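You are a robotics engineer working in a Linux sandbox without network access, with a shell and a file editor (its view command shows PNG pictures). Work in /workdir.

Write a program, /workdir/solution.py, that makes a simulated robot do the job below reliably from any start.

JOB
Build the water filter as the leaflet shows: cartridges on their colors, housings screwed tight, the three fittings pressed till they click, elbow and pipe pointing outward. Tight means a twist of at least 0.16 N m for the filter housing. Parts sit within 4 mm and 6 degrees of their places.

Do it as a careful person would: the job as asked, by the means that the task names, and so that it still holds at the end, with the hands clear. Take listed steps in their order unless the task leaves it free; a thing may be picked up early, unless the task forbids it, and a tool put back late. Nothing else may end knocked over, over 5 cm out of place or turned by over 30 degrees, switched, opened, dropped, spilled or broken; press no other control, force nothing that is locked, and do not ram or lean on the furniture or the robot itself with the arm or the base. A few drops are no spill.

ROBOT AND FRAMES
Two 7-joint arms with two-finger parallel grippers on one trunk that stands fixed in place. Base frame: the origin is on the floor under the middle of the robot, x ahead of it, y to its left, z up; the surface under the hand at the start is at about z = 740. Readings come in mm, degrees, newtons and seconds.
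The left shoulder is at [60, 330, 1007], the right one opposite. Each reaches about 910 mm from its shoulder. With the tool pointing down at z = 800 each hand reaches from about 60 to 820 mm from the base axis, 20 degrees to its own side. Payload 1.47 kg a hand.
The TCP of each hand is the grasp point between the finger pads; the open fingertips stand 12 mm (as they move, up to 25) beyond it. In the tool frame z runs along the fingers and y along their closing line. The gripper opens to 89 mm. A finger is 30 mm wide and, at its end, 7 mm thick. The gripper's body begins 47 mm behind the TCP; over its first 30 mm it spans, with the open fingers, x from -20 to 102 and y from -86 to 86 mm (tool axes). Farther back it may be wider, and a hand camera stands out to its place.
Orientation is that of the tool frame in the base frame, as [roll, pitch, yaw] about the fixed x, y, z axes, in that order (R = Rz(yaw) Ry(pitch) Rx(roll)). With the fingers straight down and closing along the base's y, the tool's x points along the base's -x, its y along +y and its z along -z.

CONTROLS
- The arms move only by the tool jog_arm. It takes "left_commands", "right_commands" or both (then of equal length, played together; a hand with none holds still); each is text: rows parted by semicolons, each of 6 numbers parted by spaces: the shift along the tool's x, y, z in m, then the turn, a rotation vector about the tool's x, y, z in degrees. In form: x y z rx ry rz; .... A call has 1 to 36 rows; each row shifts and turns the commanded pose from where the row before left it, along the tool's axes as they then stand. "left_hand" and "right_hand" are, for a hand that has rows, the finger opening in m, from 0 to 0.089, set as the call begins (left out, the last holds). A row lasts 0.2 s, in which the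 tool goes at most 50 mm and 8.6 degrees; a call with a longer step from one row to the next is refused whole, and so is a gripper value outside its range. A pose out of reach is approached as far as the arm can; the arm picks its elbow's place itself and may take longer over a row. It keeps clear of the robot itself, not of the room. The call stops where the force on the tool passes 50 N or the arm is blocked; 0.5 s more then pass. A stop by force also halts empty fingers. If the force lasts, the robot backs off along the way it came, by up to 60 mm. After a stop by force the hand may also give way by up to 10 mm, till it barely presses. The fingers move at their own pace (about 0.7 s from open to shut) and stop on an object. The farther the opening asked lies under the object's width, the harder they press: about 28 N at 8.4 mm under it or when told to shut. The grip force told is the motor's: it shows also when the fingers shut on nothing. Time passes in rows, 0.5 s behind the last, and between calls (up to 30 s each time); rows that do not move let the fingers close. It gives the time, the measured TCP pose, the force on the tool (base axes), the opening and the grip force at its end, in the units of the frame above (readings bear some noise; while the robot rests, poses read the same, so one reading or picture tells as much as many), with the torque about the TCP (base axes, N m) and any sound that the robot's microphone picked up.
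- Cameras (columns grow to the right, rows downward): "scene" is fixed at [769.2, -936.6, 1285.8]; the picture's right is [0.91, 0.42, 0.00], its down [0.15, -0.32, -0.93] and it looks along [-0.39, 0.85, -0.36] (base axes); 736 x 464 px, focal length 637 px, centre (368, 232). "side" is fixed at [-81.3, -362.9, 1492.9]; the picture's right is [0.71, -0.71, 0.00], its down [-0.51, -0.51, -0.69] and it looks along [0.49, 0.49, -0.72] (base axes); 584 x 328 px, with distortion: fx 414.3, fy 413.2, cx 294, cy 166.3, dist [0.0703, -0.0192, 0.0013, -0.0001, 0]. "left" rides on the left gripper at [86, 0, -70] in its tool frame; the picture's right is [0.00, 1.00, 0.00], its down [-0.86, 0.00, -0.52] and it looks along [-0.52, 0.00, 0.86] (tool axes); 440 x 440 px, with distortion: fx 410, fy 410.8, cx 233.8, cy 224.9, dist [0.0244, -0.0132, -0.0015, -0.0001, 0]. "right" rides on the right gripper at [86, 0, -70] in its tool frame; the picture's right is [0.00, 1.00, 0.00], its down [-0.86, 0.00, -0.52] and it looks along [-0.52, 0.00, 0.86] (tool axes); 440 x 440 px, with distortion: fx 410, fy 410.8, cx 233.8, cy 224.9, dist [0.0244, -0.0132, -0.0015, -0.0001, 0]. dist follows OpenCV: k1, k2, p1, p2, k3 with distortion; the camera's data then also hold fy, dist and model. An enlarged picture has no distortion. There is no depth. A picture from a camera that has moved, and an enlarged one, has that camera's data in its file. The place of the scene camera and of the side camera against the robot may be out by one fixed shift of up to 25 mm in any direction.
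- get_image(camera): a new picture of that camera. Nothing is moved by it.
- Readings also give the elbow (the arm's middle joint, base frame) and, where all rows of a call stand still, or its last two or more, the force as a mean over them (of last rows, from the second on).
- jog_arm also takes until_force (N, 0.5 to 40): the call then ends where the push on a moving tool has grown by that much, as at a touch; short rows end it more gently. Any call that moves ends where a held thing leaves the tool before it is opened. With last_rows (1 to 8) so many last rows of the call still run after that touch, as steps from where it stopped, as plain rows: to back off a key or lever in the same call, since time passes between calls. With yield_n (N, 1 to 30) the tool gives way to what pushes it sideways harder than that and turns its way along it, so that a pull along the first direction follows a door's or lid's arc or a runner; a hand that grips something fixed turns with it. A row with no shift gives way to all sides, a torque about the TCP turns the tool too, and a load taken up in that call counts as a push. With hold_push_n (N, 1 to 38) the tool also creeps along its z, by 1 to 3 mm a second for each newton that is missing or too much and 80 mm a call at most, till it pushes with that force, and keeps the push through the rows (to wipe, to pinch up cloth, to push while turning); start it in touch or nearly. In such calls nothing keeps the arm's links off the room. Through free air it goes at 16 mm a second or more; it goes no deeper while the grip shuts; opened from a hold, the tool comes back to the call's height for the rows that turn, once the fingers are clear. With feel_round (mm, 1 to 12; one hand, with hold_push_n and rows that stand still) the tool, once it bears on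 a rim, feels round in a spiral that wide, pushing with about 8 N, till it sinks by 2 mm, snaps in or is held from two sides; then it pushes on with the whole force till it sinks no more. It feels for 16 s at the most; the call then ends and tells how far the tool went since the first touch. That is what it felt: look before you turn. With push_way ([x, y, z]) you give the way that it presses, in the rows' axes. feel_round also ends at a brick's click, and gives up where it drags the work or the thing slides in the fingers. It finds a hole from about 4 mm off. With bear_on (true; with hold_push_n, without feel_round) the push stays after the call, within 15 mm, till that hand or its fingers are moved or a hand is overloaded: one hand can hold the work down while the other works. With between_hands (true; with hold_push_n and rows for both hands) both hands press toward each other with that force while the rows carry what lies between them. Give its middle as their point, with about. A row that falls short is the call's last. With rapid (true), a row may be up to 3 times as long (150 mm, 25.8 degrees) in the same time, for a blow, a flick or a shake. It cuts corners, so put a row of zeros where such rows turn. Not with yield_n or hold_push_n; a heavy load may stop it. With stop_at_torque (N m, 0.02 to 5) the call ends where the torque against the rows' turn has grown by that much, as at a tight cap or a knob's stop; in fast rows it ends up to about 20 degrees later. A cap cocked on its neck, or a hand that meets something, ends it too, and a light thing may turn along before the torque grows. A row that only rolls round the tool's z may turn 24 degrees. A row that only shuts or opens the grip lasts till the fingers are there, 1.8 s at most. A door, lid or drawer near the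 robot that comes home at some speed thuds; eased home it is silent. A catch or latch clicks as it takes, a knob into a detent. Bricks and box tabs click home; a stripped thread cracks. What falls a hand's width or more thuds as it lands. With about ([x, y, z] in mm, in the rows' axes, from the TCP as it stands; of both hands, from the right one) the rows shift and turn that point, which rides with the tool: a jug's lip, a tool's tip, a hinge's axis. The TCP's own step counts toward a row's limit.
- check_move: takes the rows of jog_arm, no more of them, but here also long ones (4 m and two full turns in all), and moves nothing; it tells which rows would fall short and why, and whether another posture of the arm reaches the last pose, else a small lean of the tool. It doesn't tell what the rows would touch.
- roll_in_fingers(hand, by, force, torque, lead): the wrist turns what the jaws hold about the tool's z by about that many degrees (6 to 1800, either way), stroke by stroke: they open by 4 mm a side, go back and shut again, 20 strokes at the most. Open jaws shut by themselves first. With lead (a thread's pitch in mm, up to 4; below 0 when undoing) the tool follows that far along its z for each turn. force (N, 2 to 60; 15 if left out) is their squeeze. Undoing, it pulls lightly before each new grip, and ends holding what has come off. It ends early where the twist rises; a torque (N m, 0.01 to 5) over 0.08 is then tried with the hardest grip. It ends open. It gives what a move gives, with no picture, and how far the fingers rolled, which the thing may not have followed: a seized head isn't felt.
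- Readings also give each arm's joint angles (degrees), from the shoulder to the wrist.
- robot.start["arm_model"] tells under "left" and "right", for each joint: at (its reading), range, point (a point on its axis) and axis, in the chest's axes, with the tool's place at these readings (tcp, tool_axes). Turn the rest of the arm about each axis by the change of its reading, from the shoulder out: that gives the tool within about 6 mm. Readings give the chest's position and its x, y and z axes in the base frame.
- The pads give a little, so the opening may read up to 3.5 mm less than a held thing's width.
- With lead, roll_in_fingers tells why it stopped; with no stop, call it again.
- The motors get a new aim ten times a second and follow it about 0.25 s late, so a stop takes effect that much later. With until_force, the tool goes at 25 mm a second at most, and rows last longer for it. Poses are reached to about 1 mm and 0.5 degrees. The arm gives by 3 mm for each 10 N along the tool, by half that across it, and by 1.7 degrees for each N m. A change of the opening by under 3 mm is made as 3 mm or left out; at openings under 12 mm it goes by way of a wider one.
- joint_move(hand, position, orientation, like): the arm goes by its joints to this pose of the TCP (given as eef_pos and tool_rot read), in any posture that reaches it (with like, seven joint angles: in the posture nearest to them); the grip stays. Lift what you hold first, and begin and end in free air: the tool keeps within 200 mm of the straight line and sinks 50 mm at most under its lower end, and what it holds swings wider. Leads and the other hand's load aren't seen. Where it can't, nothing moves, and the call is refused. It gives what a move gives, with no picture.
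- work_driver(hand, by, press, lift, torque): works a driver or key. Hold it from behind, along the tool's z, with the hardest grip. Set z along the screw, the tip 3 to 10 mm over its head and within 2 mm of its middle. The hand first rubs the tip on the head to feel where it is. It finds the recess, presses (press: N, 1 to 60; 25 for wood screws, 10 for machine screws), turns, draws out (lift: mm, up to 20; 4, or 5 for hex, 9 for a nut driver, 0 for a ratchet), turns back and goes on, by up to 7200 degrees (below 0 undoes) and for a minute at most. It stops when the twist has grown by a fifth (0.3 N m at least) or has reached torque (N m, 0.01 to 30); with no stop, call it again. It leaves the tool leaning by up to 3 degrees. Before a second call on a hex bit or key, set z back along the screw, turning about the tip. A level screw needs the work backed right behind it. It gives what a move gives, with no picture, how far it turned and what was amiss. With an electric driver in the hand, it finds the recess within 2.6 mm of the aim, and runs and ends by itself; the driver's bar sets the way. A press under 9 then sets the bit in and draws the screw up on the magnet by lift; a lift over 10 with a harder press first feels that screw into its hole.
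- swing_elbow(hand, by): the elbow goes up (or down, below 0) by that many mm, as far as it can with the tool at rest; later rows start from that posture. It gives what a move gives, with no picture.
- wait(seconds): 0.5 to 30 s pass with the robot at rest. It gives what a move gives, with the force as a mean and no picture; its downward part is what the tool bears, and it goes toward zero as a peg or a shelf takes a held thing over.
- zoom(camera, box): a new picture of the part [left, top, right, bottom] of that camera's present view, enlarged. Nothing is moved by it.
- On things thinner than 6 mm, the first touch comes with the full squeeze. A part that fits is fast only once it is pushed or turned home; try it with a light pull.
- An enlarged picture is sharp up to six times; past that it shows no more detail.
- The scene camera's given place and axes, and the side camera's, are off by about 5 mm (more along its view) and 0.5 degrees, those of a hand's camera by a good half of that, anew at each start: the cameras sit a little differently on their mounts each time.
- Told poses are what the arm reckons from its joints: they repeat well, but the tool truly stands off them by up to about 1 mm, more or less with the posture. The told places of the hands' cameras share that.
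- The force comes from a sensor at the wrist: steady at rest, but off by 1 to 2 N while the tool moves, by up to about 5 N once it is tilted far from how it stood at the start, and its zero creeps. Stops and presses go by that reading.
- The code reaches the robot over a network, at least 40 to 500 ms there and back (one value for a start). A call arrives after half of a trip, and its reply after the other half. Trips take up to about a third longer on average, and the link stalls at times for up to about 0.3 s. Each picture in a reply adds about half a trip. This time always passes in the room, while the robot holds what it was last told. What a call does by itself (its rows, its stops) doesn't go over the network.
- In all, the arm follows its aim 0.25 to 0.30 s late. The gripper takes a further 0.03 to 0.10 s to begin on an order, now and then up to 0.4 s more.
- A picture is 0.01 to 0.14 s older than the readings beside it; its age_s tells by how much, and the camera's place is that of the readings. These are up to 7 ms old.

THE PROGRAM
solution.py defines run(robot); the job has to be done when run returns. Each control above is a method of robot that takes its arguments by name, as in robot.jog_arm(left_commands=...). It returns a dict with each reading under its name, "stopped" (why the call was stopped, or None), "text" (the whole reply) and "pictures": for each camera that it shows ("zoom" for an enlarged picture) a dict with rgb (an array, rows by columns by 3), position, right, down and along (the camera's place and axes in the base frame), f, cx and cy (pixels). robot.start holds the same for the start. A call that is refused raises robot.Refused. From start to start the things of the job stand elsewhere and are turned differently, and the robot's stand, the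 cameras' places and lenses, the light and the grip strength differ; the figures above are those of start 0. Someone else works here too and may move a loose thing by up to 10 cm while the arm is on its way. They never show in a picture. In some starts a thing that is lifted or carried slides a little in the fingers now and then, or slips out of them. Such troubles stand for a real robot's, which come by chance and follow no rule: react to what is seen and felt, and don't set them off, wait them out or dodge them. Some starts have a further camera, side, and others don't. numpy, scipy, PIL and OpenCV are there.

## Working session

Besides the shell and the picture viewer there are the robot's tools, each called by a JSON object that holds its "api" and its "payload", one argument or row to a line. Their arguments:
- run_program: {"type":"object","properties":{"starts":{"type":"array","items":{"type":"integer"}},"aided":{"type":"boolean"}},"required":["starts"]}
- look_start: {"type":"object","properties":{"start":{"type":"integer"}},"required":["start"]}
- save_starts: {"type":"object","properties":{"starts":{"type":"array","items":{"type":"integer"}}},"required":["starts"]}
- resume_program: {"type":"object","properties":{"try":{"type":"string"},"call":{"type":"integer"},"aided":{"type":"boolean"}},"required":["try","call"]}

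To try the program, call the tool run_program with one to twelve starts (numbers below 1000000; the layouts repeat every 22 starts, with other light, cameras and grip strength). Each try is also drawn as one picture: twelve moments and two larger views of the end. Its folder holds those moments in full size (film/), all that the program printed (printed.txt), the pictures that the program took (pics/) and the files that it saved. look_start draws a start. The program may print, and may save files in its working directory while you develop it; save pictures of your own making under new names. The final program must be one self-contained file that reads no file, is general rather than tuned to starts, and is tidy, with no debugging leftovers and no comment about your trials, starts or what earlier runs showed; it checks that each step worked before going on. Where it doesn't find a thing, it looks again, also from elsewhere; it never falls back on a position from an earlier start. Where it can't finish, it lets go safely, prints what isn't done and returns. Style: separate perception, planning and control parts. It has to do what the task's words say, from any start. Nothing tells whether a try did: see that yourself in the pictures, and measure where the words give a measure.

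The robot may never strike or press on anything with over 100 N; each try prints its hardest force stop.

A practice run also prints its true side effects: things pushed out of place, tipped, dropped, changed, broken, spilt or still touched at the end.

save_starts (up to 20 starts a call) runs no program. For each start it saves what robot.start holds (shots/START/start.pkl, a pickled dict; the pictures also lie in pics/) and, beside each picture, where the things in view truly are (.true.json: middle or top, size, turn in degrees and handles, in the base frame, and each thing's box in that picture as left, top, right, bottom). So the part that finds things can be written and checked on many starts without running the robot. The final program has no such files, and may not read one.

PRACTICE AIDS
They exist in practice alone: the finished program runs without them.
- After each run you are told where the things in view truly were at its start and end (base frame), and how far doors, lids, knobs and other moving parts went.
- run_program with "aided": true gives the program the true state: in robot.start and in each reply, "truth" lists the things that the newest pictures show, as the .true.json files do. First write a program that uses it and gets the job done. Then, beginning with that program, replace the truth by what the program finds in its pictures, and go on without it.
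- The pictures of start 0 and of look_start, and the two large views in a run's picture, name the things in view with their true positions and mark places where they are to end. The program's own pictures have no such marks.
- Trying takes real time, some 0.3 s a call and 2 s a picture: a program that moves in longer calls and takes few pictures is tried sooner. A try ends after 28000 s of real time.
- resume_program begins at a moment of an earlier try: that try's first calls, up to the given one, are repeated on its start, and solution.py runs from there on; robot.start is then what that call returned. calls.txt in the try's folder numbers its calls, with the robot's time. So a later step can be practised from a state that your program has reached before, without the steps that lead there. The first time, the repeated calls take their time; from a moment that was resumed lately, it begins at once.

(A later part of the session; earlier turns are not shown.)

```bash
cd /workdir && cat src/60_control.py src/65_scout.py src/70_skills.py src/80_job.py; cat dev/debug.py dev/x_screw.py dev/lg.sh dev/lib.py | cut -c1-220
```

```text
# =============================================================================
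# Control: the arms
# =============================================================================

class Setback(Exception):
    """Something went wrong that a fresh look and another try may mend."""


class Rig:
    """The link to the robot, with its newest readings and the sounds heard so far."""

    def __init__(self, robot):
        self.robot, self.reading, self.sounds = robot, dict(robot.start), []
        chest = make_pose(np.array(self.reading["chest axes"]).T, self.reading["chest position"])
        self.arms = [Arm(self, hand, Chain(self.reading["arm_model"][hand], chest)) for hand in HANDS]

    def call(self, control, **arguments):
        try:
            reply = getattr(self.robot, control)(**arguments)
        except self.robot.Refused as refusal:
            raise Setback(f"{control} was refused: {refusal}") from refusal
        self.reading.update(reply)
        self.sounds += [str(reply["heard"])] if reply.get("heard") else []
        return reply


class Arm:
    """One arm with its gripper and its camera; all poses are given in the base frame."""

    def __init__(self, rig, hand, chain):
        self.rig, self.hand, self.chain, self.camera = rig, hand, chain, Camera()
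        side = np.sign(chain.shoulder[1])
        aside = shift(chain.shoulder + (230, side * 110, 115)) @ turn(Z, 180 + side * 25) @ FINGERS_DOWN
        self.parking = chain.postures(aside[None])[0][0]

    def _read(self, name):
        return np.array(self.rig.reading[f"{self.hand}_{name}"], float)

    @property
    def pose(self):
        rotation = Rotation.from_euler("xyz", self._read("tool_rot"), degrees=True)
        return make_pose(rotation.as_matrix(), self._read("eef_pos"))

    @property
    def joints(self):
        return np.radians(self._read("joint angles"))

    @property
    def opening(self):
        return float(np.clip(self._read("opening"), 0, FULL_OPENING))

    @property
    def force(self):
        return self._read("contact_force")

    @property
    def torque(self):
        return self._read("torque")

    def jog(self, poses, opening=None, **options):
        """Plays one row for each pose; tells why that was stopped, if it was."""
        rows = []
        for before, after in itertools.pairwise([self.pose, *poses]):
            step = inverse(before) @ after
            numbers = np.r_[step[:3, 3] / 1000, np.degrees(rotation_vector(step[:3, :3]))]
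            rows.append(" ".join(f"{number:.6f}" for number in numbers))
        if opening is not None:
            options[f"{self.hand}_hand"] = opening / 1000
        for first in range(0, len(rows), 36):
            options[f"{self.hand}_commands"] = ";".join(rows[first:first + 36])
            stopped = self.rig.call("jog_arm", **options)["stopped"]
            if stopped:
                return stopped
        return None

    def move(self, target, stride=20.0, **options):
        """Goes straight to the target, by at most `stride` mm a row."""
        return self.jog(straight(self.pose, target, stride), **options)

    def feel(self, target, force, slow=10.0):
        """Goes toward the target till it meets this force, gently over the last `slow` mm."""
        way = np.linalg.norm(target[:3, 3] - self.pose[:3, 3])
        near = shift(min(slow, way) * unit(self.pose[:3, 3] - target[:3, 3])) @ target
        return self.jog(straight(self.pose, near, 5.0) + straight(near, target, 1.7), until_force=force)

    def swing(self, joints):
        tool = self.chain.forward(joints)[0][0]
        angles = Rotation.from_matrix(tool[:3, :3]).as_euler("xyz", degrees=True)
        return self.rig.call("joint_move", hand=self.hand, position=tool[:3, 3].tolist(),
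                             orientation=angles.tolist(), like=np.degrees(joints).tolist())["stopped"]

    def set_opening(self, opening):
        self.jog([self.pose], opening)

    def rest(self):
        self.rig.call("wait", seconds=0.5)

    def look(self, points=None):
        """A picture from the resting hand, enlarged to frame the points if they are given."""
        self.rest()
        if points is not None:
            lens = self.rig.robot.start["pictures"][self.hand]
            local, size = apply(inverse(self.pose @ CAMERA_IN_TOOL), points), min(lens["rgb"].shape[:2])
            pixels = local[:, :2] / np.maximum(local[:, 2:], 1) * lens["f"] + (lens["cx"], lens["cy"])
            half = int(max(0.55 * np.ptp(pixels, axis=0).max() + 10, size / 8))
            if half < 0.4 * size:
                middle = np.clip((pixels.min(0) + pixels.max(0)) / 2, half, size - half).astype(int)
                reply = self.rig.call("zoom", camera=self.hand, box=np.r_[middle - half, middle + half].tolist())
                return View(reply["pictures"]["zoom"], self.camera, self.pose, self.opening)
        reply = self.rig.call("get_image", camera=self.hand)
        return View(reply["pictures"][self.hand], self.camera, self.pose, self.opening)


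class Motion:
    """Takes one hand at a time over the table, while the other waits at the side."""

    def __init__(self, planner):
        self.planner = planner

    def travel(self, arm, joints, opening=None, load=None):
        """Swings the arm to a posture, with the part `load` in its hand or to end at an opening."""
        for other in self.planner.arms:
            if other is not arm:
                self.park(other)
        self.planner.active = arm
        self._swing(arm, joints, opening, load)

    def park(self, arm):
        if np.abs(arm.joints - arm.parking).max() > 0.15:
            self._swing(arm, arm.parking)

    def _swing(self, arm, joints, opening=None, load=None):
        room = self.planner.room(arm, (load,), parked=False)
        if opening is not None and opening < arm.opening - 3:
            if room.clearance(apply(arm.pose, hand_points(round(opening))[0])[None])[0] > 3:
                arm.set_opening(opening)
        points = None if load is None else apply(inverse(arm.pose), load.points)
        stops = route(arm.chain, room, arm.joints, joints, arm.opening, points)
        if stops is None:
            raise Setback(f"the {arm.hand} arm has no free way")
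        for stop in stops:
            before = arm.pose
            stopped = arm.swing(stop)
            if load is not None:
                load.pose = arm.pose @ inverse(before) @ load.pose
            if stopped:
                raise Setback(f"the {arm.hand} arm was stopped on its way: {stopped}")
        if opening is not None and abs(opening - arm.opening) > 2:
            arm.set_opening(opening)

# =============================================================================
# Control: looking around
# =============================================================================

SURVEY_HEIGHT = 1230.0
SURVEY_SPOTS = {"right": [(340, -30), (620, -30), (620, -260), (340, -260)],
                "left": [(340, 430), (620, 430), (620, 200), (340, 200)]}


class Scout:
    """Takes the hands' cameras to where they are needed, and keeps the world up to date."""

    def __init__(self, world, planner, motion):
        self.world, self.planner, self.motion = world, planner, motion

    def survey(self, offset=(0, 0, 0)):
        """Pictures of the whole table from above."""
        views = []
        for arm in self.planner.arms[::-1]:
            for spot in SURVEY_SPOTS[arm.hand]:
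                tool = camera_tool(np.add((*spot, SURVEY_HEIGHT), offset), -Z, -X)
                joints, costs = solve_postures(arm.chain, self.planner.room(arm), tool[None], ())
                if costs[0] < np.inf:
                    self.motion.travel(arm, joints[0], FULL_OPENING)
                    views.append(arm.look())
        return views

    def look_at(self, point, reach, slant=0.0, azimuths=(0,), frame=None):
        """A picture of the point from that far, from the handiest of these directions."""
        found = self.planner.lookout(point, reach, slant, azimuths)
        if found is None:
            return []
        arm, joints = found
        self.motion.travel(arm, joints, FULL_OPENING)
        return [arm.look(frame)]

    def take_stock(self):
        """Finds everything on the table."""
        views = self.survey()
        for arm in self.planner.arms:
            calibrate(arm.camera, [view for view in views if view.camera is arm.camera])
        for thing in (self.world.board, self.world.leaflet, self.world.base, *self.world.parts):
            score, pose = detect(self.world, thing, views, search_area(self.world, thing))
            if score >= LEAST_RATING:
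                self.world.put(thing, pose)

    def confirm(self, thing, view):
        """Refits a thing to a close picture; a setback if that doesn't show it there."""
        score, pose = track(self.world, thing, [view])
        if score < LEAST_RATING:
            thing.doubted = True
            raise Setback(f"the {thing.kind.name} isn't where it was ({score:.2f})")
        self.world.put(thing, pose)

    def find(self, thing):
        """Looks for a thing around where it was, then over the whole table."""
        if thing.pose is not None:
            middle = thing.middle
            views = self.look_at(middle, 400)
            views += self.look_at(middle, 380, 25, range(0, 360, 45))
            if self._detect(thing, views, search_area(self.world, thing, middle, 150)):
                return
        for offset in ((0, 0, 0), (-60, 70, -60), (50, -70, -40)):
            if self._detect(thing, self.survey(offset), search_area(self.world, thing)):
                return
        thing.pose = None
        raise Setback(f"the {thing.kind.name} can't be found")

    def _detect(self, thing, views, search):
        score, pose = detect(self.world, thing, views, search)
        if score >= LEAST_RATING:
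            self.world.put(thing, pose)
        return score >= LEAST_RATING

# =============================================================================
# Control: handling the parts
# =============================================================================

TIGHT = 0.23            # N m, with a margin over what the job asks
PRESS_LIMIT = 44.0      # N


class Hands:
    """Picks, places, screws and presses, and checks each of these."""

    def __init__(self, world, planner, motion, scout):
        self.world, self.planner, self.motion, self.scout = world, planner, motion, scout

    def reach_for(self, thing, reach):
        """Brings the open fingers round the part; gives the tool's pose that was aimed at."""
        arm, grasp = reach.arm, reach.grasp
        self.motion.travel(arm, reach.posture(reach.tool @ shift(0, 0, -APPROACH)), grasp.opening)
        thing.pose = reach.pose
        self.scout.confirm(thing, arm.look())
        if mismatch(thing.kind, thing.pose, reach.pose) > 8:
            raise Setback(f"the {thing.kind.name} lies otherwise than planned for")
        tool = thing.pose @ grasp.pose
        arm.move(tool @ shift(0, 0, 10 - APPROACH))
        return tool

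    def pick(self, thing, reach):
        """Takes the part up; gives the grasp that came of it."""
        arm, grasp = reach.arm, reach.grasp
        tool = self.reach_for(thing, reach)
        arm.feel(tool, 5)
        if np.linalg.norm(arm.pose[:3, 3] - tool[:3, 3]) > 4:
            self.planner.failed.append((arm, tool))
            raise Setback(f"the hand met something on its way to the {thing.kind.name}")
        arm.set_opening(0)
        if not -4.5 < arm.opening - grasp.width < 3:
            self.planner.failed.append((arm, tool))
            raise Setback(f"the fingers didn't close on the {thing.kind.name} as planned")
        miss = (inverse(tool) @ arm.pose)[:3, 3] * (1, 0, 1)
        grasp = replace(grasp, pose=grasp.pose @ shift(miss))
        stopped = arm.move(shift(0, 0, 45) @ arm.pose, stride=12)
        thing.pose, thing.seat = arm.pose @ inverse(grasp.pose), None
        if stopped or arm.opening < grasp.width - 6:
            raise Setback(f"the {thing.kind.name} didn't come up: {stopped}")
        return grasp

    def place(self, thing, grasp, reach, target):
        """Sets the held part down at the target, and keeps hold of it."""
        arm, host = reach.arm, target.host
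        self.motion.travel(arm, reach.posture(shift(0, 0, target.entry + 20) @ reach.tool), load=thing)
        seat = inverse(host.pose) @ reach.pose if host else reach.pose
        for attempt in range(3):
            view = arm.look()
            thing.pose = fit_held(thing.kind, arm.pose @ inverse(grasp.pose), view)
            grasp = replace(grasp, pose=inverse(thing.pose) @ arm.pose)
            if host:
                self.scout.confirm(host, view)
            pose = host.pose @ seat if host else seat
            if thing.kind.round or target.any_heading and pose[2, 2] > 0.5:
                pose = pose @ turn(Z, heading((inverse(pose) @ thing.pose)[:3, 0]))
            tool = pose @ grasp.pose
            height = arm.pose[2, 3] - tool[2, 3]
            arm.move(shift(0, 0, min(height, target.entry + 12)) @ tool)
            arm.feel(shift(0, 0, -4) @ tool, 6, slow=min(target.entry, 25) + 10)
            missing = arm.pose[2, 3] - tool[2, 3]
            if missing > target.slack and attempt:
                arm.jog([arm.pose] * 2, hold_push_n=12, feel_round=4, push_way=(-arm.pose[2, :3]).tolist())
                missing = arm.pose[2, 3] - tool[2, 3]
            thing.pose = arm.pose @ inverse(grasp.pose)
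            if missing <= target.slack:
                return grasp
            arm.move(shift(0, 0, 6) @ arm.pose)
        raise Setback(f"the {thing.kind.name} doesn't go in")

    def let_go(self, arm, grasp):
        arm.set_opening(grasp.opening)
        arm.move(arm.pose @ shift(0, 0, -APPROACH), stride=10)

    def carry(self, thing, move):
        """Brings the part to the move's target and lets go of it."""
        arm = move.pick.arm
        grasp = self.place(thing, self.pick(thing, move.pick), move.place, move.target)
        if move.target.host is self.world.base:
            thing.seat = inverse(self.world.base.pose) @ move.target.pose
            if thing.kind is HOUSING:
                self.screw(thing, arm, grasp)
        else:
            thing.pose = self.world.settled(thing.kind, thing.pose)
        self.let_go(arm, grasp)
        if thing.seat is not None:
            self.scout.confirm(thing, arm.look())

    def screw(self, thing, arm, grasp):
        """Turns the housing down its thread, stroke by stroke, till it is tight."""
        rig = arm.rig
        for _ in range(3):
            reply = rig.call("roll_in_fingers", hand=arm.hand, by=360, force=30, torque=TIGHT, lead=3)
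            print(reply["text"][-420:])
            if reply["stopped"]:
                break

    def press(self, thing):
        """Pushes a fitting down its pin till it clicks."""
        options = [(grasp, thing.pose) for grasp in presses(thing.kind)]
        reach = min(self.planner.reaches(thing, options, 0, touching=True),
                    key=lambda reach: reach.cost + reach.grasp.cost, default=None)
        if reach is None:
            raise Setback(f"no hand gets at the {thing.kind.name} to press it")
        arm, grasp, rig = reach.arm, reach.grasp, reach.arm.rig
        tool = self.reach_for(thing, reach)
        if grasp.width:
            arm.feel(shift(0, 0, 3) @ tool, 5)
            arm.set_opening(0)
        arm.rest()
        idle, heard = arm.force[2], len(rig.sounds)
        if not grasp.width:
            arm.feel(shift(0, 0, 4) @ tool, 5)
        for _ in range(12):
            push = arm.force[2] - idle
            if "snap" in rig.sounds[heard:] or push > PRESS_LIMIT - 3:
                break
            arm.move(shift(0, 0, -min(3, (PRESS_LIMIT - push) / 4)) @ arm.pose, stride=1)
        arm.move(shift(0, 0, 3 + max(arm.force[2] - idle, 0) / 3.3 * (not grasp.width)) @ arm.pose, stride=3)
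        self.let_go(arm, grasp)
        self.scout.confirm(thing, arm.look())
        if "snap" not in rig.sounds[heard:]:
            raise Setback(f"the {thing.kind.name} didn't click")

# =============================================================================
# The job
# =============================================================================

@dataclass(eq=False)
class Step:
    """One part of the leaflet's list, with its place on the base."""
    kind: Kind
    seat: np.ndarray
    entry: float
    slack: float
    most_tilt: float = 180.0
    part: Thing = None


def leaflet_steps(colours):
    """Risers, cartridges on their colours, housings, and then the three fittings."""
    steps = [Step(RISER, shift(socket - RISER_DEPTH * Z), RISER_DEPTH + NECK_HEIGHT, 4) for socket in SOCKETS]
    steps += [Step(CARTRIDGES[colour], shift(socket), RISER.length - RISER_DEPTH, 4)
              for socket, colour in zip(SOCKETS, colours)]
    steps += [Step(HOUSING, shift(socket + 6 * Z), 75, 8, 10) for socket in SOCKETS]
    return steps + [Step(kind, shift(PINS[kind.name]) @ turn(Z, angle), PIN_HEIGHT, 5)
                    for kind, angle in ((KNOB, 0), (ELBOW, 180), (PIPE, 0))]


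class Job:
    def __init__(self, robot):
        self.rig, self.world = Rig(robot), World()
        self.planner = Planner(self.world, self.rig.arms)
        self.motion = Motion(self.planner)
        self.scout = Scout(self.world, self.planner, self.motion)
        self.hands = Hands(self.world, self.planner, self.motion, self.scout)

    def build(self):
        self.scout.take_stock()
        for step in leaflet_steps(("white", "black", "orange")):
            for _ in range(6):
                try:
                    if self.advance(step):
                        break
                except Setback as setback:
                    print(setback)
                    self.recover(step)
            else:
                print(f"Not done: the {step.kind.name}.")
        for arm in self.rig.arms:
            self.motion.park(arm)

    def advance(self, step):
        """Does the next move of the step; tells whether the step is then done."""
        world = self.world
        for thing in (world.base, *world.parts):
            if thing.doubted or thing.pose is None and thing.kind is step.kind:
                self.scout.find(thing)
        goal = Target(world.base.pose @ step.seat, step.entry, world.base, most_tilt=step.most_tilt, slack=step.slack)
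        heard = len(self.rig.sounds)
        if step.part is None or step.part.seat is None:
            free = [part for part in world.parts if part.kind is step.kind and part.seat is None]
            free.sort(key=lambda part: (part is not step.part, np.linalg.norm(part.middle - goal.pose[:3, 3])))
            for step.part in free:
                move = self.planner.plan(step.part, goal)
                if move:
                    break
            else:
                raise Setback(f"no hand gets at the {step.kind.name}")
            self.hands.carry(step.part, move)
            if move.target is not goal:
                return False
        if step.kind.name in PINS and "snap" not in self.rig.sounds[heard:]:
            self.hands.press(step.part)
        return True

    def recover(self, step):
        arm = self.planner.active
        arm.set_opening(min(arm.opening + 14, FULL_OPENING))
        arm.move(arm.pose @ shift(0, 0, -APPROACH), stride=10)
        if step.part is not None and step.part.seat is None:
            step.part.doubted = True


def run(robot):
    Job(robot).build()

# ---- development instrumentation (not part of the final program)
import pickle as _pickle, time as _time, traceback as _tb
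np.set_printoptions(precision=1, suppress=True, linewidth=200)
SHOTS=[]; STATE={'job':None,'tag':'','n':0,'truth':None}
def _t(): return f"[{STATE['n']}|{STATE['job'].rig.reading.get('time_s',0):.0f}]"
def log(*a): print(_t(),*a)
_call=Rig.call
def _logged_call(self,control,**a):
    STATE['n']+=1
    r=_call(self,control,**a)
    if r.get('truth') is not None: STATE['truth']=r['truth']
    hand=a.get('hand') or ('left' if 'left_commands' in a else 'right' if 'right_commands' in a else None)
    if hand and (control!='joint_move' or r.get('stopped') or r.get('heard')):
        arm=self.arms[hand=='right']; opts={k:v for k,v in a.items() if not k.endswith('commands') and k not in('hand','push_way','position','orientation','like')}
        ex={k:v for k,v in r.items() if not k.startswith(('left','right','chest','text','pictures','truth','time','stopped ')) and v is not None}
        log('   .',control[:4],opts,arm.pose[:3,3],'F',arm.force,'M',arm.torque.round(2).tolist(),'o',arm.opening,str(ex)[:330].replace("the force on the tool changed by as much as was asked; the commanded pose now lies 
    return r
Rig.call=_logged_call
_look=Arm.look
def _logged_look(self,points=None):
    v=_look(self,points); w=STATE['job'].world
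    SHOTS.append(dict(n=STATE['n'],tag=STATE['tag'],hand=self.hand,rgb=cv2.imencode('.png',v.rgb)[1],focal=v.focal,centre=v.centre,tool=v.tool,opening=v.opening,correction=self.camera.correction,grey=self.camera.grey,
        world=[(t.kind.name,t.pose,t.seat) for t in (w.board,w.holder,w.leaflet,w.base,*w.parts)],truth=STATE['truth']))
    return v
Arm.look=_logged_look
def _near(thing,pose):
    tr=[t for t in STATE['truth'] or [] if all(w in t['name'] for w in thing.kind.name.split())]
    if not tr or pose is None: return ''
    m=apply(pose,thing.kind.shape.middle); t=min(tr,key=lambda t:np.linalg.norm(m-t['centre']))
    return f"true{t['centre']} tilt{t.get('tilt')} yaw{t.get('yaw')}"
def _step(a,b,kind):
    if a is None or b is None: return ''
    d=difference(b,a,kind.shape.middle); return f"d{d[:3]} r{np.degrees(d[3:])}"
_track=track
def track(world,thing,views):
    r,p=_track(world,thing,views); log('  track',thing.kind.name,f'{r:.2f}',apply(p,thing.kind.shape.middle),_step(thing.pose,p,thing.kind),_near(thing,p)); return r,p
_detect=detect
def detect(world,thing,views,search):
    r,p=_detect(world,thing,views,search); log('  detect',thing.kind.name,f'{r:.2f}',None if p is None else (apply(p,thing.kind.shape.middle),p[2,:3].round(2).tolist())); return r,p
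_fit_held=fit_held
def fit_held(kind,pose,view,*a,**k):
    p=_fit_held(kind,pose,view,*a,**k); T=inverse(view.tool); log('  held',kind.name,f'{edge_support(kind.shape,p,[view])[0]:.2f}',apply(p,kind.shape.middle),'in tool',_step(T@pose,T@p,kind),_near(Thing(kind),p)); return
def _wrap(cls,name,describe):
    f=getattr(cls,name)
    def g(self,*a,**k):
        old=STATE['tag']; STATE['tag']=name; log(name.upper(),describe(*a,**k))
        try: return f(self,*a,**k)
        except Setback as e:
            if not hasattr(e,'told'): log('SETBACK',e); e.told=True
            raise
        finally: STATE['tag']=old
    setattr(cls,name,g)
def _reach(r): return f"{r.arm.hand} tilt{r.grasp.tilt:.0f} w{r.grasp.width:.0f} h{r.grasp.pose[2,3]:.0f} play{r.grasp.play} c{r.cost:.1f} at{r.tool[:3,3]} z{r.tool[:3,2].round(2).tolist()} q{np.degrees(r.joints).round()
_wrap(Hands,'carry',lambda th,m:f"{th.kind.name} -> {m.target.host.kind.name if m.target.host else 'stand' if m.target.pose[2,2]>.5 else 'lie'} cost {m.cost:.1f}")
_wrap(Hands,'reach_for',lambda th,r,*a,**k:_reach(r))
_wrap(Hands,'place',lambda th,g,r,t,*a,**k:_reach(r))
for _n in ('screw','press'): _wrap(Hands,_n,lambda th,*a,**k:th.kind.name)
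_wrap(Scout,'find',lambda th,*a,**k:th.kind.name)
def run(robot):
    t0=_time.time(); job=STATE['job']=Job(robot)
    try: job.build()
    except Exception: _tb.print_exc(); print(_tb.format_exc()[-1500:])
    finally:
        _pickle.dump(SHOTS,open('shots.pkl','wb')); log('END real',round(_time.time()-t0),'cpu',round(_time.process_time()),'pics',len(SHOTS))
        print('\n'*1+'.'*10)
MODEL={"left": {"at": [36.47, -24.4, -15.66, 122.27, -6.46, 81.37, -156.83], "range": [[-175.0, 175.0], [-116.0, 118.0], [-175.0, 175.0], [-3.0, 181.0], [-175.0, 175.0], [-95.0, 178.0], [-175.0, 175.0]], "point": [[60.0,
np.set_printoptions(precision=2, suppress=True, linewidth=200)
def run(robot):
    print([k for k in robot.start if not k.startswith(('left','right'))])
    robot.start.setdefault('arm_model',MODEL)
    rig=Rig(robot); L,R=rig.arms; total=0; T0=L.pose
    def st(tag,s=None): print(tag,total,round(rig.reading['time_s']),L.pose[:3,3],'F',L.force,'M',L.torque,'o',L.opening,'j7',np.degrees(L.joints[6]).round(),s and s[:80],rig.sounds)
    st('start'); J=np.degrees(L.joints[6])
    def spin(a,step,**o):
        p=L.pose; n=int(np.ceil(abs(a)/step)); return L.jog([p@turn(Z,a*(k+1)/n) for k in range(n)],**o)
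    L.set_opening(66); spin(-90,20); st('back')
    for stroke in range(5):
        L.set_opening(0); st('grip'); s=spin(180,15,stop_at_torque=0.12); total+=180; st('turned',s)
        L.set_opening(66); spin(-180,20)
        if s: break
    L.set_opening(0); st('grip'); n=0
    for k in range(70):
        d=15 if abs(L.torque[2])<0.05 else 3
        spin(d,3); total+=d; n+=d; L.rest(); st('fine')
        if rig.sounds or abs(L.torque[2])>1.2 or n>215: break
    L.set_opening(66); st('open'); L.move(shift(0,0,60)@L.pose)
#!/bin/bash
# usage: lg.sh run_dir from_call to_call
grep '^\[' runs/$1/printed.txt | awk -F'[][|]' -v a=$2 -v b=$3 '$2>=a && $2<=b' | sed -e "s/'stopped': //; s/stopped in row//; s/ (left hand)//; s/ (right hand)//; s/'until_force'/uf/; s/'left_hand'/L/; s/'right_hand'/R/
import glob,os,sys
def source(names=None):
    fs=sorted(glob.glob('/workdir/src/*.py'))
    if names: fs=[f for f in fs if os.path.basename(f)[:2] in names]
    return ''.join(open(f).read() for f in fs)
def load(g,names=None):
    import types
    for f in sorted(glob.glob('/workdir/src/*.py')):
        if names and os.path.basename(f)[:2] not in names: continue
        exec(compile(open(f).read(),f,'exec'),g)
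if __name__=='__main__':
    s=source()
    for e in sys.argv[1:]: s+='\n'+open(e).read()
    open('/workdir/solution.py','w').write(s.rstrip('\n')+'\n'); compile(s,'solution.py','exec'); print(len(s.splitlines()),'lines')
```

```bash
cd /workdir && sed -i '1s/false/False/g; 1s/true/True/g' dev/x_screw.py && python3 dev/lib.py dev/x_screw.py && bash dev/lg.sh 010_start0 150 175 260
```

```text
2026 lines
[151|254] track housing 0.57 [531.7 479.1 807. ] d[-1.3 0.5 -0.1] r[0.1 0.1 9. ] true[532.0, 479.0, 807.0] tilt0 yaw-119.0
[152|255] . jog_ {} [531.3 480. 885.5] F [0. -0.1 0.4] M [0.02, -0.01, 0.0] o 69.1 
[153|259] . jog_ {uf: 5} [532.1 479. 835.6] F [0.2 -0.2 0.4] M [0.03, 0.02, 0.0] o 69.1 
[154|260] . jog_ {L: 0.0} [532. 479.2 835.8] F [-0.5 0.1 2.7] M [0.01, -0.03, 0.0] o 57.6 
[155|262] . jog_ {} [531.9 478.7 880.2] F [0.2 -0.1 -0.9] M [0.02, 0.02, -0.01] o 57.6 
[155|262] PLACE left tilt0 w55 h84 play7.0 c0.5 at[428.8 217.8 873.7] z[-0.0, 0.0, -1.0] q[17 -8 0 143 0 46 16]
[159|267] held housing 0.71 [429.8 217.3 940.3] in tool d[0.8 0.1 -0. ] r[-0.1 -0.2 -0. ] true[430.0, 217.0, 940.0] tilt0 yaw-174.0
[159|267] track base 0.65 [401.2 130.5 774.5] d[-0.9 0.5 0. ] r[-0. 0. 0.] true[402.0, 130.0, 774.0] tilt0 yaw-90.0
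[160|268] . jog_ {} [426.6 218.4 960.6] F [0.2 0. -0.5] M [0.0, 0.02, 0.0] o 57.6 
[161|275] . jog_ {uf: 6} [426.8 218.4 874.4] F [0.2 -0.1 0.5] M [-0.1, 0.01, -0.01] o 57.6 {" 31: TOUCH"}
[161|275] SCREW housing
[162|304] . roll {'by': 360, 'force': 30, 'torque': 0.23, 'lead': 3} [427.4 217.8 872.9] F [0.2 -0.4 0.5] M [0.06, 0.01, -0.01] o 72.0 {'fingers rolled': 360.0, 'strokes': 4}
[163|335] . roll {'by': 360, 'force': 30, 'torque': 0.23, 'lead': 3} [427.2 217.9 872.4] F [0.5 -0.4 0.2] M [0.06, 0.06, 0.0] o 71.7 {'fingers rolled': 360.0, 'strokes': 4}
[164|364] . roll {'by': 360, 'force': 30, 'torque': 0.23, 'lead': 3} [427.7 218.3 872.3] F [0.3 -0.5 0.4] M [0.07, 0.04, -0.01] o 71.7 {'the twist at the wrist rose to the torque asked for', 'fingers rolled': 298.0, 'strokes': 4}
[165|365] . jog_ {L: 0.069} [427.7 218.3 872.3] F [0.2 -0.4 0.2] M [0.06, 0.02, 0.0] o 68.5 
[166|367] . jog_ {} [426.9 217.4 931.8] F [0.4 -0.6 0.4] M [0.09, 0.06, 0.0] o 68.5 
[168|368] track housing 0.65 [426.8 217.1 843. ] d[-0.7 -1.3 -2.6] r[0.9 -0.3 2.1] true[428.0, 218.0, 839.0] tilt0 yaw-174.0
[168|368] CARRY housing -> stand cost 0.6
[168|368] REACH_FOR left tilt45 w55 h89 play7.0 c0.0 at[301.8 -137.5 785.9] z[0.09, -0.7, -0.71] q[61 21 1 129 130 19 -147]
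[172|374] track housing 0.63 [307. -170.9 780.4] d[1. 0.1 0. ] r[0. 0. 0.1] true[306.0, -171.0, 780.0] tilt90 yaw-173.0
[173|376] . jog_ {} [299.2 -102.4 820.7] F [0.5 -0.4 0.7] M [0.13, 0.06, -0.03] o 68.5 
[174|379] . jog_ {uf: 5} [302.4 -137.2 786.1] F [0.4 -0.6 1.1] M [0.18, 0.06, -0.03] o 68.5 
[175|381] . jog_ {L: 0.0} [302.4 -137.2 786.1] F [0.7 -0.7 1.2] M [0.19, 0.06, -0.04] o 57.9 
```

{"api": "resume_program", "payload": {
  "try": "010_start0",
  "call": 161,
  "aided": true
}}

```text
start 0: the program ran to its end; ended at 386 s after 81 calls; force stops 0; side effects: none; picture: runs/013_start0/film.png
truly, at the start (base frame, mm): water filter base middle [402.0, 130.0, 774.0], turned -90.0 degrees; riser tube middle [540.0, -76.0, 786.0], turned -90.0 degrees; white sediment cartridge middle [534.0, 192.0, 792.0], turned -167.0 degrees; riser tube middle [470.0, -76.0, 786.0], turned -90.0 degrees; black carbon cartridge middle [579.0, 126.0, 792.0], turned -176.0 degrees; riser tube middle [400.0, -75.0, 786.0], turned -90.0 degrees; orange mineral cartridge middle [508.0, 71.0, 792.0], turned -15.0 degrees; filter housing middle [553.0, 500.0, 780.0], turned -16.0 degrees; filter housing middle [388.0, 539.0, 780.0], turned -17.0 degrees; filter housing middle [306.0, -171.0, 780.0], turned -173.0 degrees; inlet elbow middle [476.0, 349.0, 762.0], turned 100.0 degrees; red flow knob middle [276.0, 58.0, 764.0], turned -122.0 degrees; outlet pipe middle [597.0, 30.0, 760.0], turned 148.0 degrees; green kit board middle [432.0, 130.0, 757.0], turned -90.0 degrees; water filter leaflet middle [750.0, 61.0, 873.0], turned -88.0 degrees
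truly, at the end (base frame, mm): water filter base middle [401.0, 131.0, 774.0], turned -90.0 degrees; white sediment cartridge middle [428.0, 219.0, 824.0], turned -156.0 degrees; black carbon cartridge middle [428.0, 130.0, 824.0], turned 178.0 degrees; riser tube middle [428.0, 219.0, 802.0], turned -5.0 degrees; orange mineral cartridge middle [428.0, 42.0, 824.0], turned -17.0 degrees; filter housing middle [427.0, 219.0, 839.0], turned -174.0 degrees; filter housing middle [388.0, 540.0, 780.0], turned -17.0 degrees; filter housing middle [306.0, -171.0, 780.0], turned -173.0 degrees; inlet elbow middle [475.0, 349.0, 762.0], turned 100.0 degrees; red flow knob middle [276.0, 58.0, 764.0], turned -122.0 degrees; outlet pipe middle [598.0, 30.0, 760.0], turned 148.0 degrees; green kit board middle [432.0, 130.0, 757.0], turned -90.0 degrees; water filter leaflet middle [750.0, 61.0, 873.0], turned -88.0 degrees
7.9 j7 60.0 None []
fine 960 332 [427.4 218.6 874.3] F [ 1.8 -3.1  0.5] M [0.06 0.06 0.03] o 57.9 j7 45.0 None []
fine 975 335 [427.4 218.5 874.2] F [ 1.7 -3.4  0.5] M [0.07 0.07 0.03] o 57.9 j7 30.0 None []
fine 990 338 [427.4 218.5 874.2] F [ 1.9 -2.9  0.5] M [0.1  0.07 0.03] o 57.9 j7 15.0 None []
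fine 1005 341 [427.4 218.4 874.1] F [ 2.  -3.   0.3] M [0.08 0.1  0.03] o 57.9 j7 1.0 None []
fine 1020 343 [427.6 218.6 873.9] F [ 1.7 -3.5  0.3] M [0.08 0.05 0.03] o 57.9 j7 -14.0 None []
fine 1035 346 [427.5 218.6 873.8] F [ 3.  -3.2  0.4] M [0.05 0.05 0.04] o 57.9 j7 -29.0 None []
fine 1050 349 [427.5 218.6 873.7] F [ 2.7 -3.9  0.2] M [0.08 0.02 0.04] o 57.9 j7 -44.0 None []
fine 1065 351 [427.4 218.5 873.6] F [ 2.6 -4.2  0.5] M [-0.07 -0.02  0.21] o 57.6 j7 -58.0 None []
fine 1068 353 [427.4 218.6 873.5] F [ 2.5 -4.5  0.4] M [0.06 0.01 0.24] o 57.6 j7 -61.0 None []
fine 1071 355 [427.4 218.6 873.5] F [ 2.7 -4.5  0.2] M [0.04 0.05 0.28] o 57.6 j7 -64.0 None []
fine 1074 357 [427.3 218.6 873.5] F [ 2.6 -4.4  0.6] M [0.07 0.04 0.29] o 57.6 j7 -67.0 None []
fine 1077 359 [427.3 218.6 873.5] F [ 2.7 -4.2  0.4] M [0.07 0.03 0.27] o 57.6 j7 -70.0 None []
fine 1080 361 [427.2 219.  873.6] F [ 1.5 -1.1  0.3] M [0.05 0.06 0.41] o 57.6 j7 -73.0 None []
fine 1083 363 [427.6 220.3 873.7] F [1.3 1.7 0.3] M [0.13 0.09 0.4 ] o 57.3 j7 -76.0 None []
fine 1086 365 [427.  218.8 874. ] F [ 0.3 -0.8  0.5] M [ 0.07 -0.02  0.47] o 57.0 j7 -79.0 None []
fine 1089 367 [427.6 219.6 874. ] F [0.6 2.  0.8] M [0.08 0.08 0.9 ] o 57.0 j7 -81.0 None []
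fine 1092 369 [427.6 220.7 874. ] F [2.4 3.1 0.4] M [0.11 0.1  1.05] o 57.3 j7 -83.0 None []
fine 1095 371 [427.3 219.2 874. ] F [ 1.4 -2.   0.5] M [0.06 0.03 0.75] o 57.6 j7 -87.0 None []
fine 1098 372 [427.6 220.1 874. ] F [2.3 1.1 0.5] M [0.11 0.   0.82] o 57.9 j7 -89.0 None []
fine 1101 374 [427.3 218.7 874.1] F [ 0.4 -1.   0.9] M [0.1  0.02 0.61] o 57.9 j7 -92.0 None []
fine 1104 376 [427.5 219.  874.2] F [0.9 0.7 0.6] M [0.09 0.   0.53] o 57.9 j7 -96.0 None []
fine 1107 378 [427.1 218.2 874.3] F [ 1.6 -3.2  0.4] M [0.09 0.03 0.41] o 57.6 j7 -99.0 None []
fine 1110 380 [427.8 219.4 874.4] F [ 3.6 -0.5  0.5] M [0.12 0.11 0.41] o 57.3 j7 -102.0 None []
fine 1113 382 [428.  220.3 874.5] F [4.4 1.6 0.7] M [0.12 0.1  0.74] o 57.0 j7 -105.0 None []
fine 1116 384 [427.7 219.2 874.6] F [ 3.  -0.7  0.5] M [0.1  0.01 1.04] o 57.0 j7 -107.0 None []
open 1116 385 [426.8 218.8 874.3] F [ 0.5 -0.5  0.6] M [0.07 0.06 0.  ] o 66.6 j7 -109.0 None []
```

```bash
cd /workdir && head -40 runs/013_start0/printed.txt | cut -c1-220; ls runs/013_start0 runs/013_start0/film | head -40
```

```text
['stopped', 'text', 'time_s', 'chest position', 'chest axes', 'stopped in row 31 (left hand)', 'truth', 'pictures', 'arm_model']
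start 0 275 [427.  218.2 874.3] F [ 0.2 -0.1  0.5] M [-0.1   0.01 -0.01] o 57.6 j7 17.0 None []
back 0 278 [426.6 219.  874.4] F [0.1 0.  0.2] M [0.01 0.01 0.  ] o 65.6 j7 106.0 None []
grip 0 279 [427.5 218.8 874.6] F [0.4 0.  0.4] M [ 0.01  0.02 -0.02] o 57.6 j7 105.0 None []
turned 180 282 [427.4 218.  873.6] F [ 2.3 -3.2  0.2] M [-0.02 -0.02  0.03] o 57.6 j7 -73.0 None []
grip 180 288 [427.3 218.9 874.5] F [2.8 0.6 0.5] M [ 0.04  0.05 -0.01] o 57.6 j7 105.0 None []
turned 360 291 [427.5 217.7 873.6] F [ 3.4 -1.9  0.4] M [-0.06  0.25  0.03] o 57.6 j7 -73.0 None []
grip 360 296 [427.3 219.1 874.6] F [3.1 0.4 0.5] M [ 0.06  0.06 -0.01] o 57.6 j7 105.0 None []
turned 540 300 [427.4 217.4 873.8] F [ 3.5 -2.5  0.4] M [-0.16  0.19  0.03] o 57.6 j7 -73.0 None []
grip 540 305 [427.5 218.9 874.4] F [ 0.5 -0.2  0.6] M [ 0.04  0.01 -0.01] o 57.6 j7 105.0 None []
turned 720 308 [427.3 217.6 873.3] F [ 2.1 -2.7  0.5] M [0.04 0.01 0.03] o 57.6 j7 -73.0 None []
grip 720 313 [427.4 218.8 874.5] F [ 0.4 -0.2  0.6] M [0.01 0.06 0.  ] o 57.6 j7 104.0 None []
turned 900 316 [427.2 217.8 873.6] F [ 3.5 -3.2  0.8] M [-0.13  0.2   0.04] o 57.6 j7 -74.0 None []
grip 900 322 [427.3 218.6 874.6] F [ 1.9 -2.4  0.6] M [0.05 0.07 0.01] o 57.9 j7 104.0 None []
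fine 915 324 [427.4 218.6 874.6] F [ 1.8 -2.6  0.6] M [0.04 0.04 0.03] o 57.9 j7 89.0 None []
fine 930 327 [427.4 218.6 874.5] F [ 1.8 -3.4  0.4] M [0.06 0.07 0.03] o 57.9 j7 75.0 None []
fine 945 330 [427.4 218.6 874.4] F [ 1.8 -3.1  0.5] M [0.07 0.05 0.03] o 57.9 j7 60.0 None []
fine 960 332 [427.4 218.6 874.3] F [ 1.8 -3.1  0.5] M [0.06 0.06 0.03] o 57.9 j7 45.0 None []
fine 975 335 [427.4 218.5 874.2] F [ 1.7 -3.4  0.5] M [0.07 0.07 0.03] o 57.9 j7 30.0 None []
fine 990 338 [427.4 218.5 874.2] F [ 1.9 -2.9  0.5] M [0.1  0.07 0.03] o 57.9 j7 15.0 None []
fine 1005 341 [427.4 218.4 874.1] F [ 2.  -3.   0.3] M [0.08 0.1  0.03] o 57.9 j7 1.0 None []
fine 1020 343 [427.6 218.6 873.9] F [ 1.7 -3.5  0.3] M [0.08 0.05 0.03] o 57.9 j7 -14.0 None []
fine 1035 346 [427.5 218.6 873.8] F [ 3.  -3.2  0.4] M [0.05 0.05 0.04] o 57.9 j7 -29.0 None []
fine 1050 349 [427.5 218.6 873.7] F [ 2.7 -3.9  0.2] M [0.08 0.02 0.04] o 57.9 j7 -44.0 None []
fine 1065 351 [427.4 218.5 873.6] F [ 2.6 -4.2  0.5] M [-0.07 -0.02  0.21] o 57.6 j7 -58.0 None []
fine 1068 353 [427.4 218.6 873.5] F [ 2.5 -4.5  0.4] M [0.06 0.01 0.24] o 57.6 j7 -61.0 None []
fine 1071 355 [427.4 218.6 873.5] F [ 2.7 -4.5  0.2] M [0.04 0.05 0.28] o 57.6 j7 -64.0 None []
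fine 1074 357 [427.3 218.6 873.5] F [ 2.6 -4.4  0.6] M [0.07 0.04 0.29] o 57.6 j7 -67.0 None []
fine 1077 359 [427.3 218.6 873.5] F [ 2.7 -4.2  0.4] M [0.07 0.03 0.27] o 57.6 j7 -70.0 None []
fine 1080 361 [427.2 219.  873.6] F [ 1.5 -1.1  0.3] M [0.05 0.06 0.41] o 57.6 j7 -73.0 None []
fine 1083 363 [427.6 220.3 873.7] F [1.3 1.7 0.3] M [0.13 0.09 0.4 ] o 57.3 j7 -76.0 None []
fine 1086 365 [427.  218.8 874. ] F [ 0.3 -0.8  0.5] M [ 0.07 -0.02  0.47] o 57.0 j7 -79.0 None []
fine 1089 367 [427.6 219.6 874. ] F [0.6 2.  0.8] M [0.08 0.08 0.9 ] o 57.0 j7 -81.0 None []
fine 1092 369 [427.6 220.7 874. ] F [2.4 3.1 0.4] M [0.11 0.1  1.05] o 57.3 j7 -83.0 None []
fine 1095 371 [427.3 219.2 874. ] F [ 1.4 -2.   0.5] M [0.06 0.03 0.75] o 57.6 j7 -87.0 None []
fine 1098 372 [427.6 220.1 874. ] F [2.3 1.1 0.5] M [0.11 0.   0.82] o 57.9 j7 -89.0 None []
fine 1101 374 [427.3 218.7 874.1] F [ 0.4 -1.   0.9] M [0.1  0.02 0.61] o 57.9 j7 -92.0 None []
fine 1104 376 [427.5 219.  874.2] F [0.9 0.7 0.6] M [0.09 0.   0.53] o 57.9 j7 -96.0 None []
fine 1107 378 [427.1 218.2 874.3] F [ 1.6 -3.2  0.4] M [0.09 0.03 0.41] o 57.6 j7 -99.0 None []
fine 1110 380 [427.8 219.4 874.4] F [ 3.6 -0.5  0.5] M [0.12 0.11 0.41] o 57.3 j7 -102.0 None []
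runs/013_start0:
calls.txt
film
film.png
printed.txt
solution.py

runs/013_start0/film:
00_268s.png
01_282s.png
02_282s.png
03_300s.png
04_316s.png
05_316s.png
06_334s.png
07_334s.png
08_352s.png
09_371s.png
10_371s.png
11_386s.png
```

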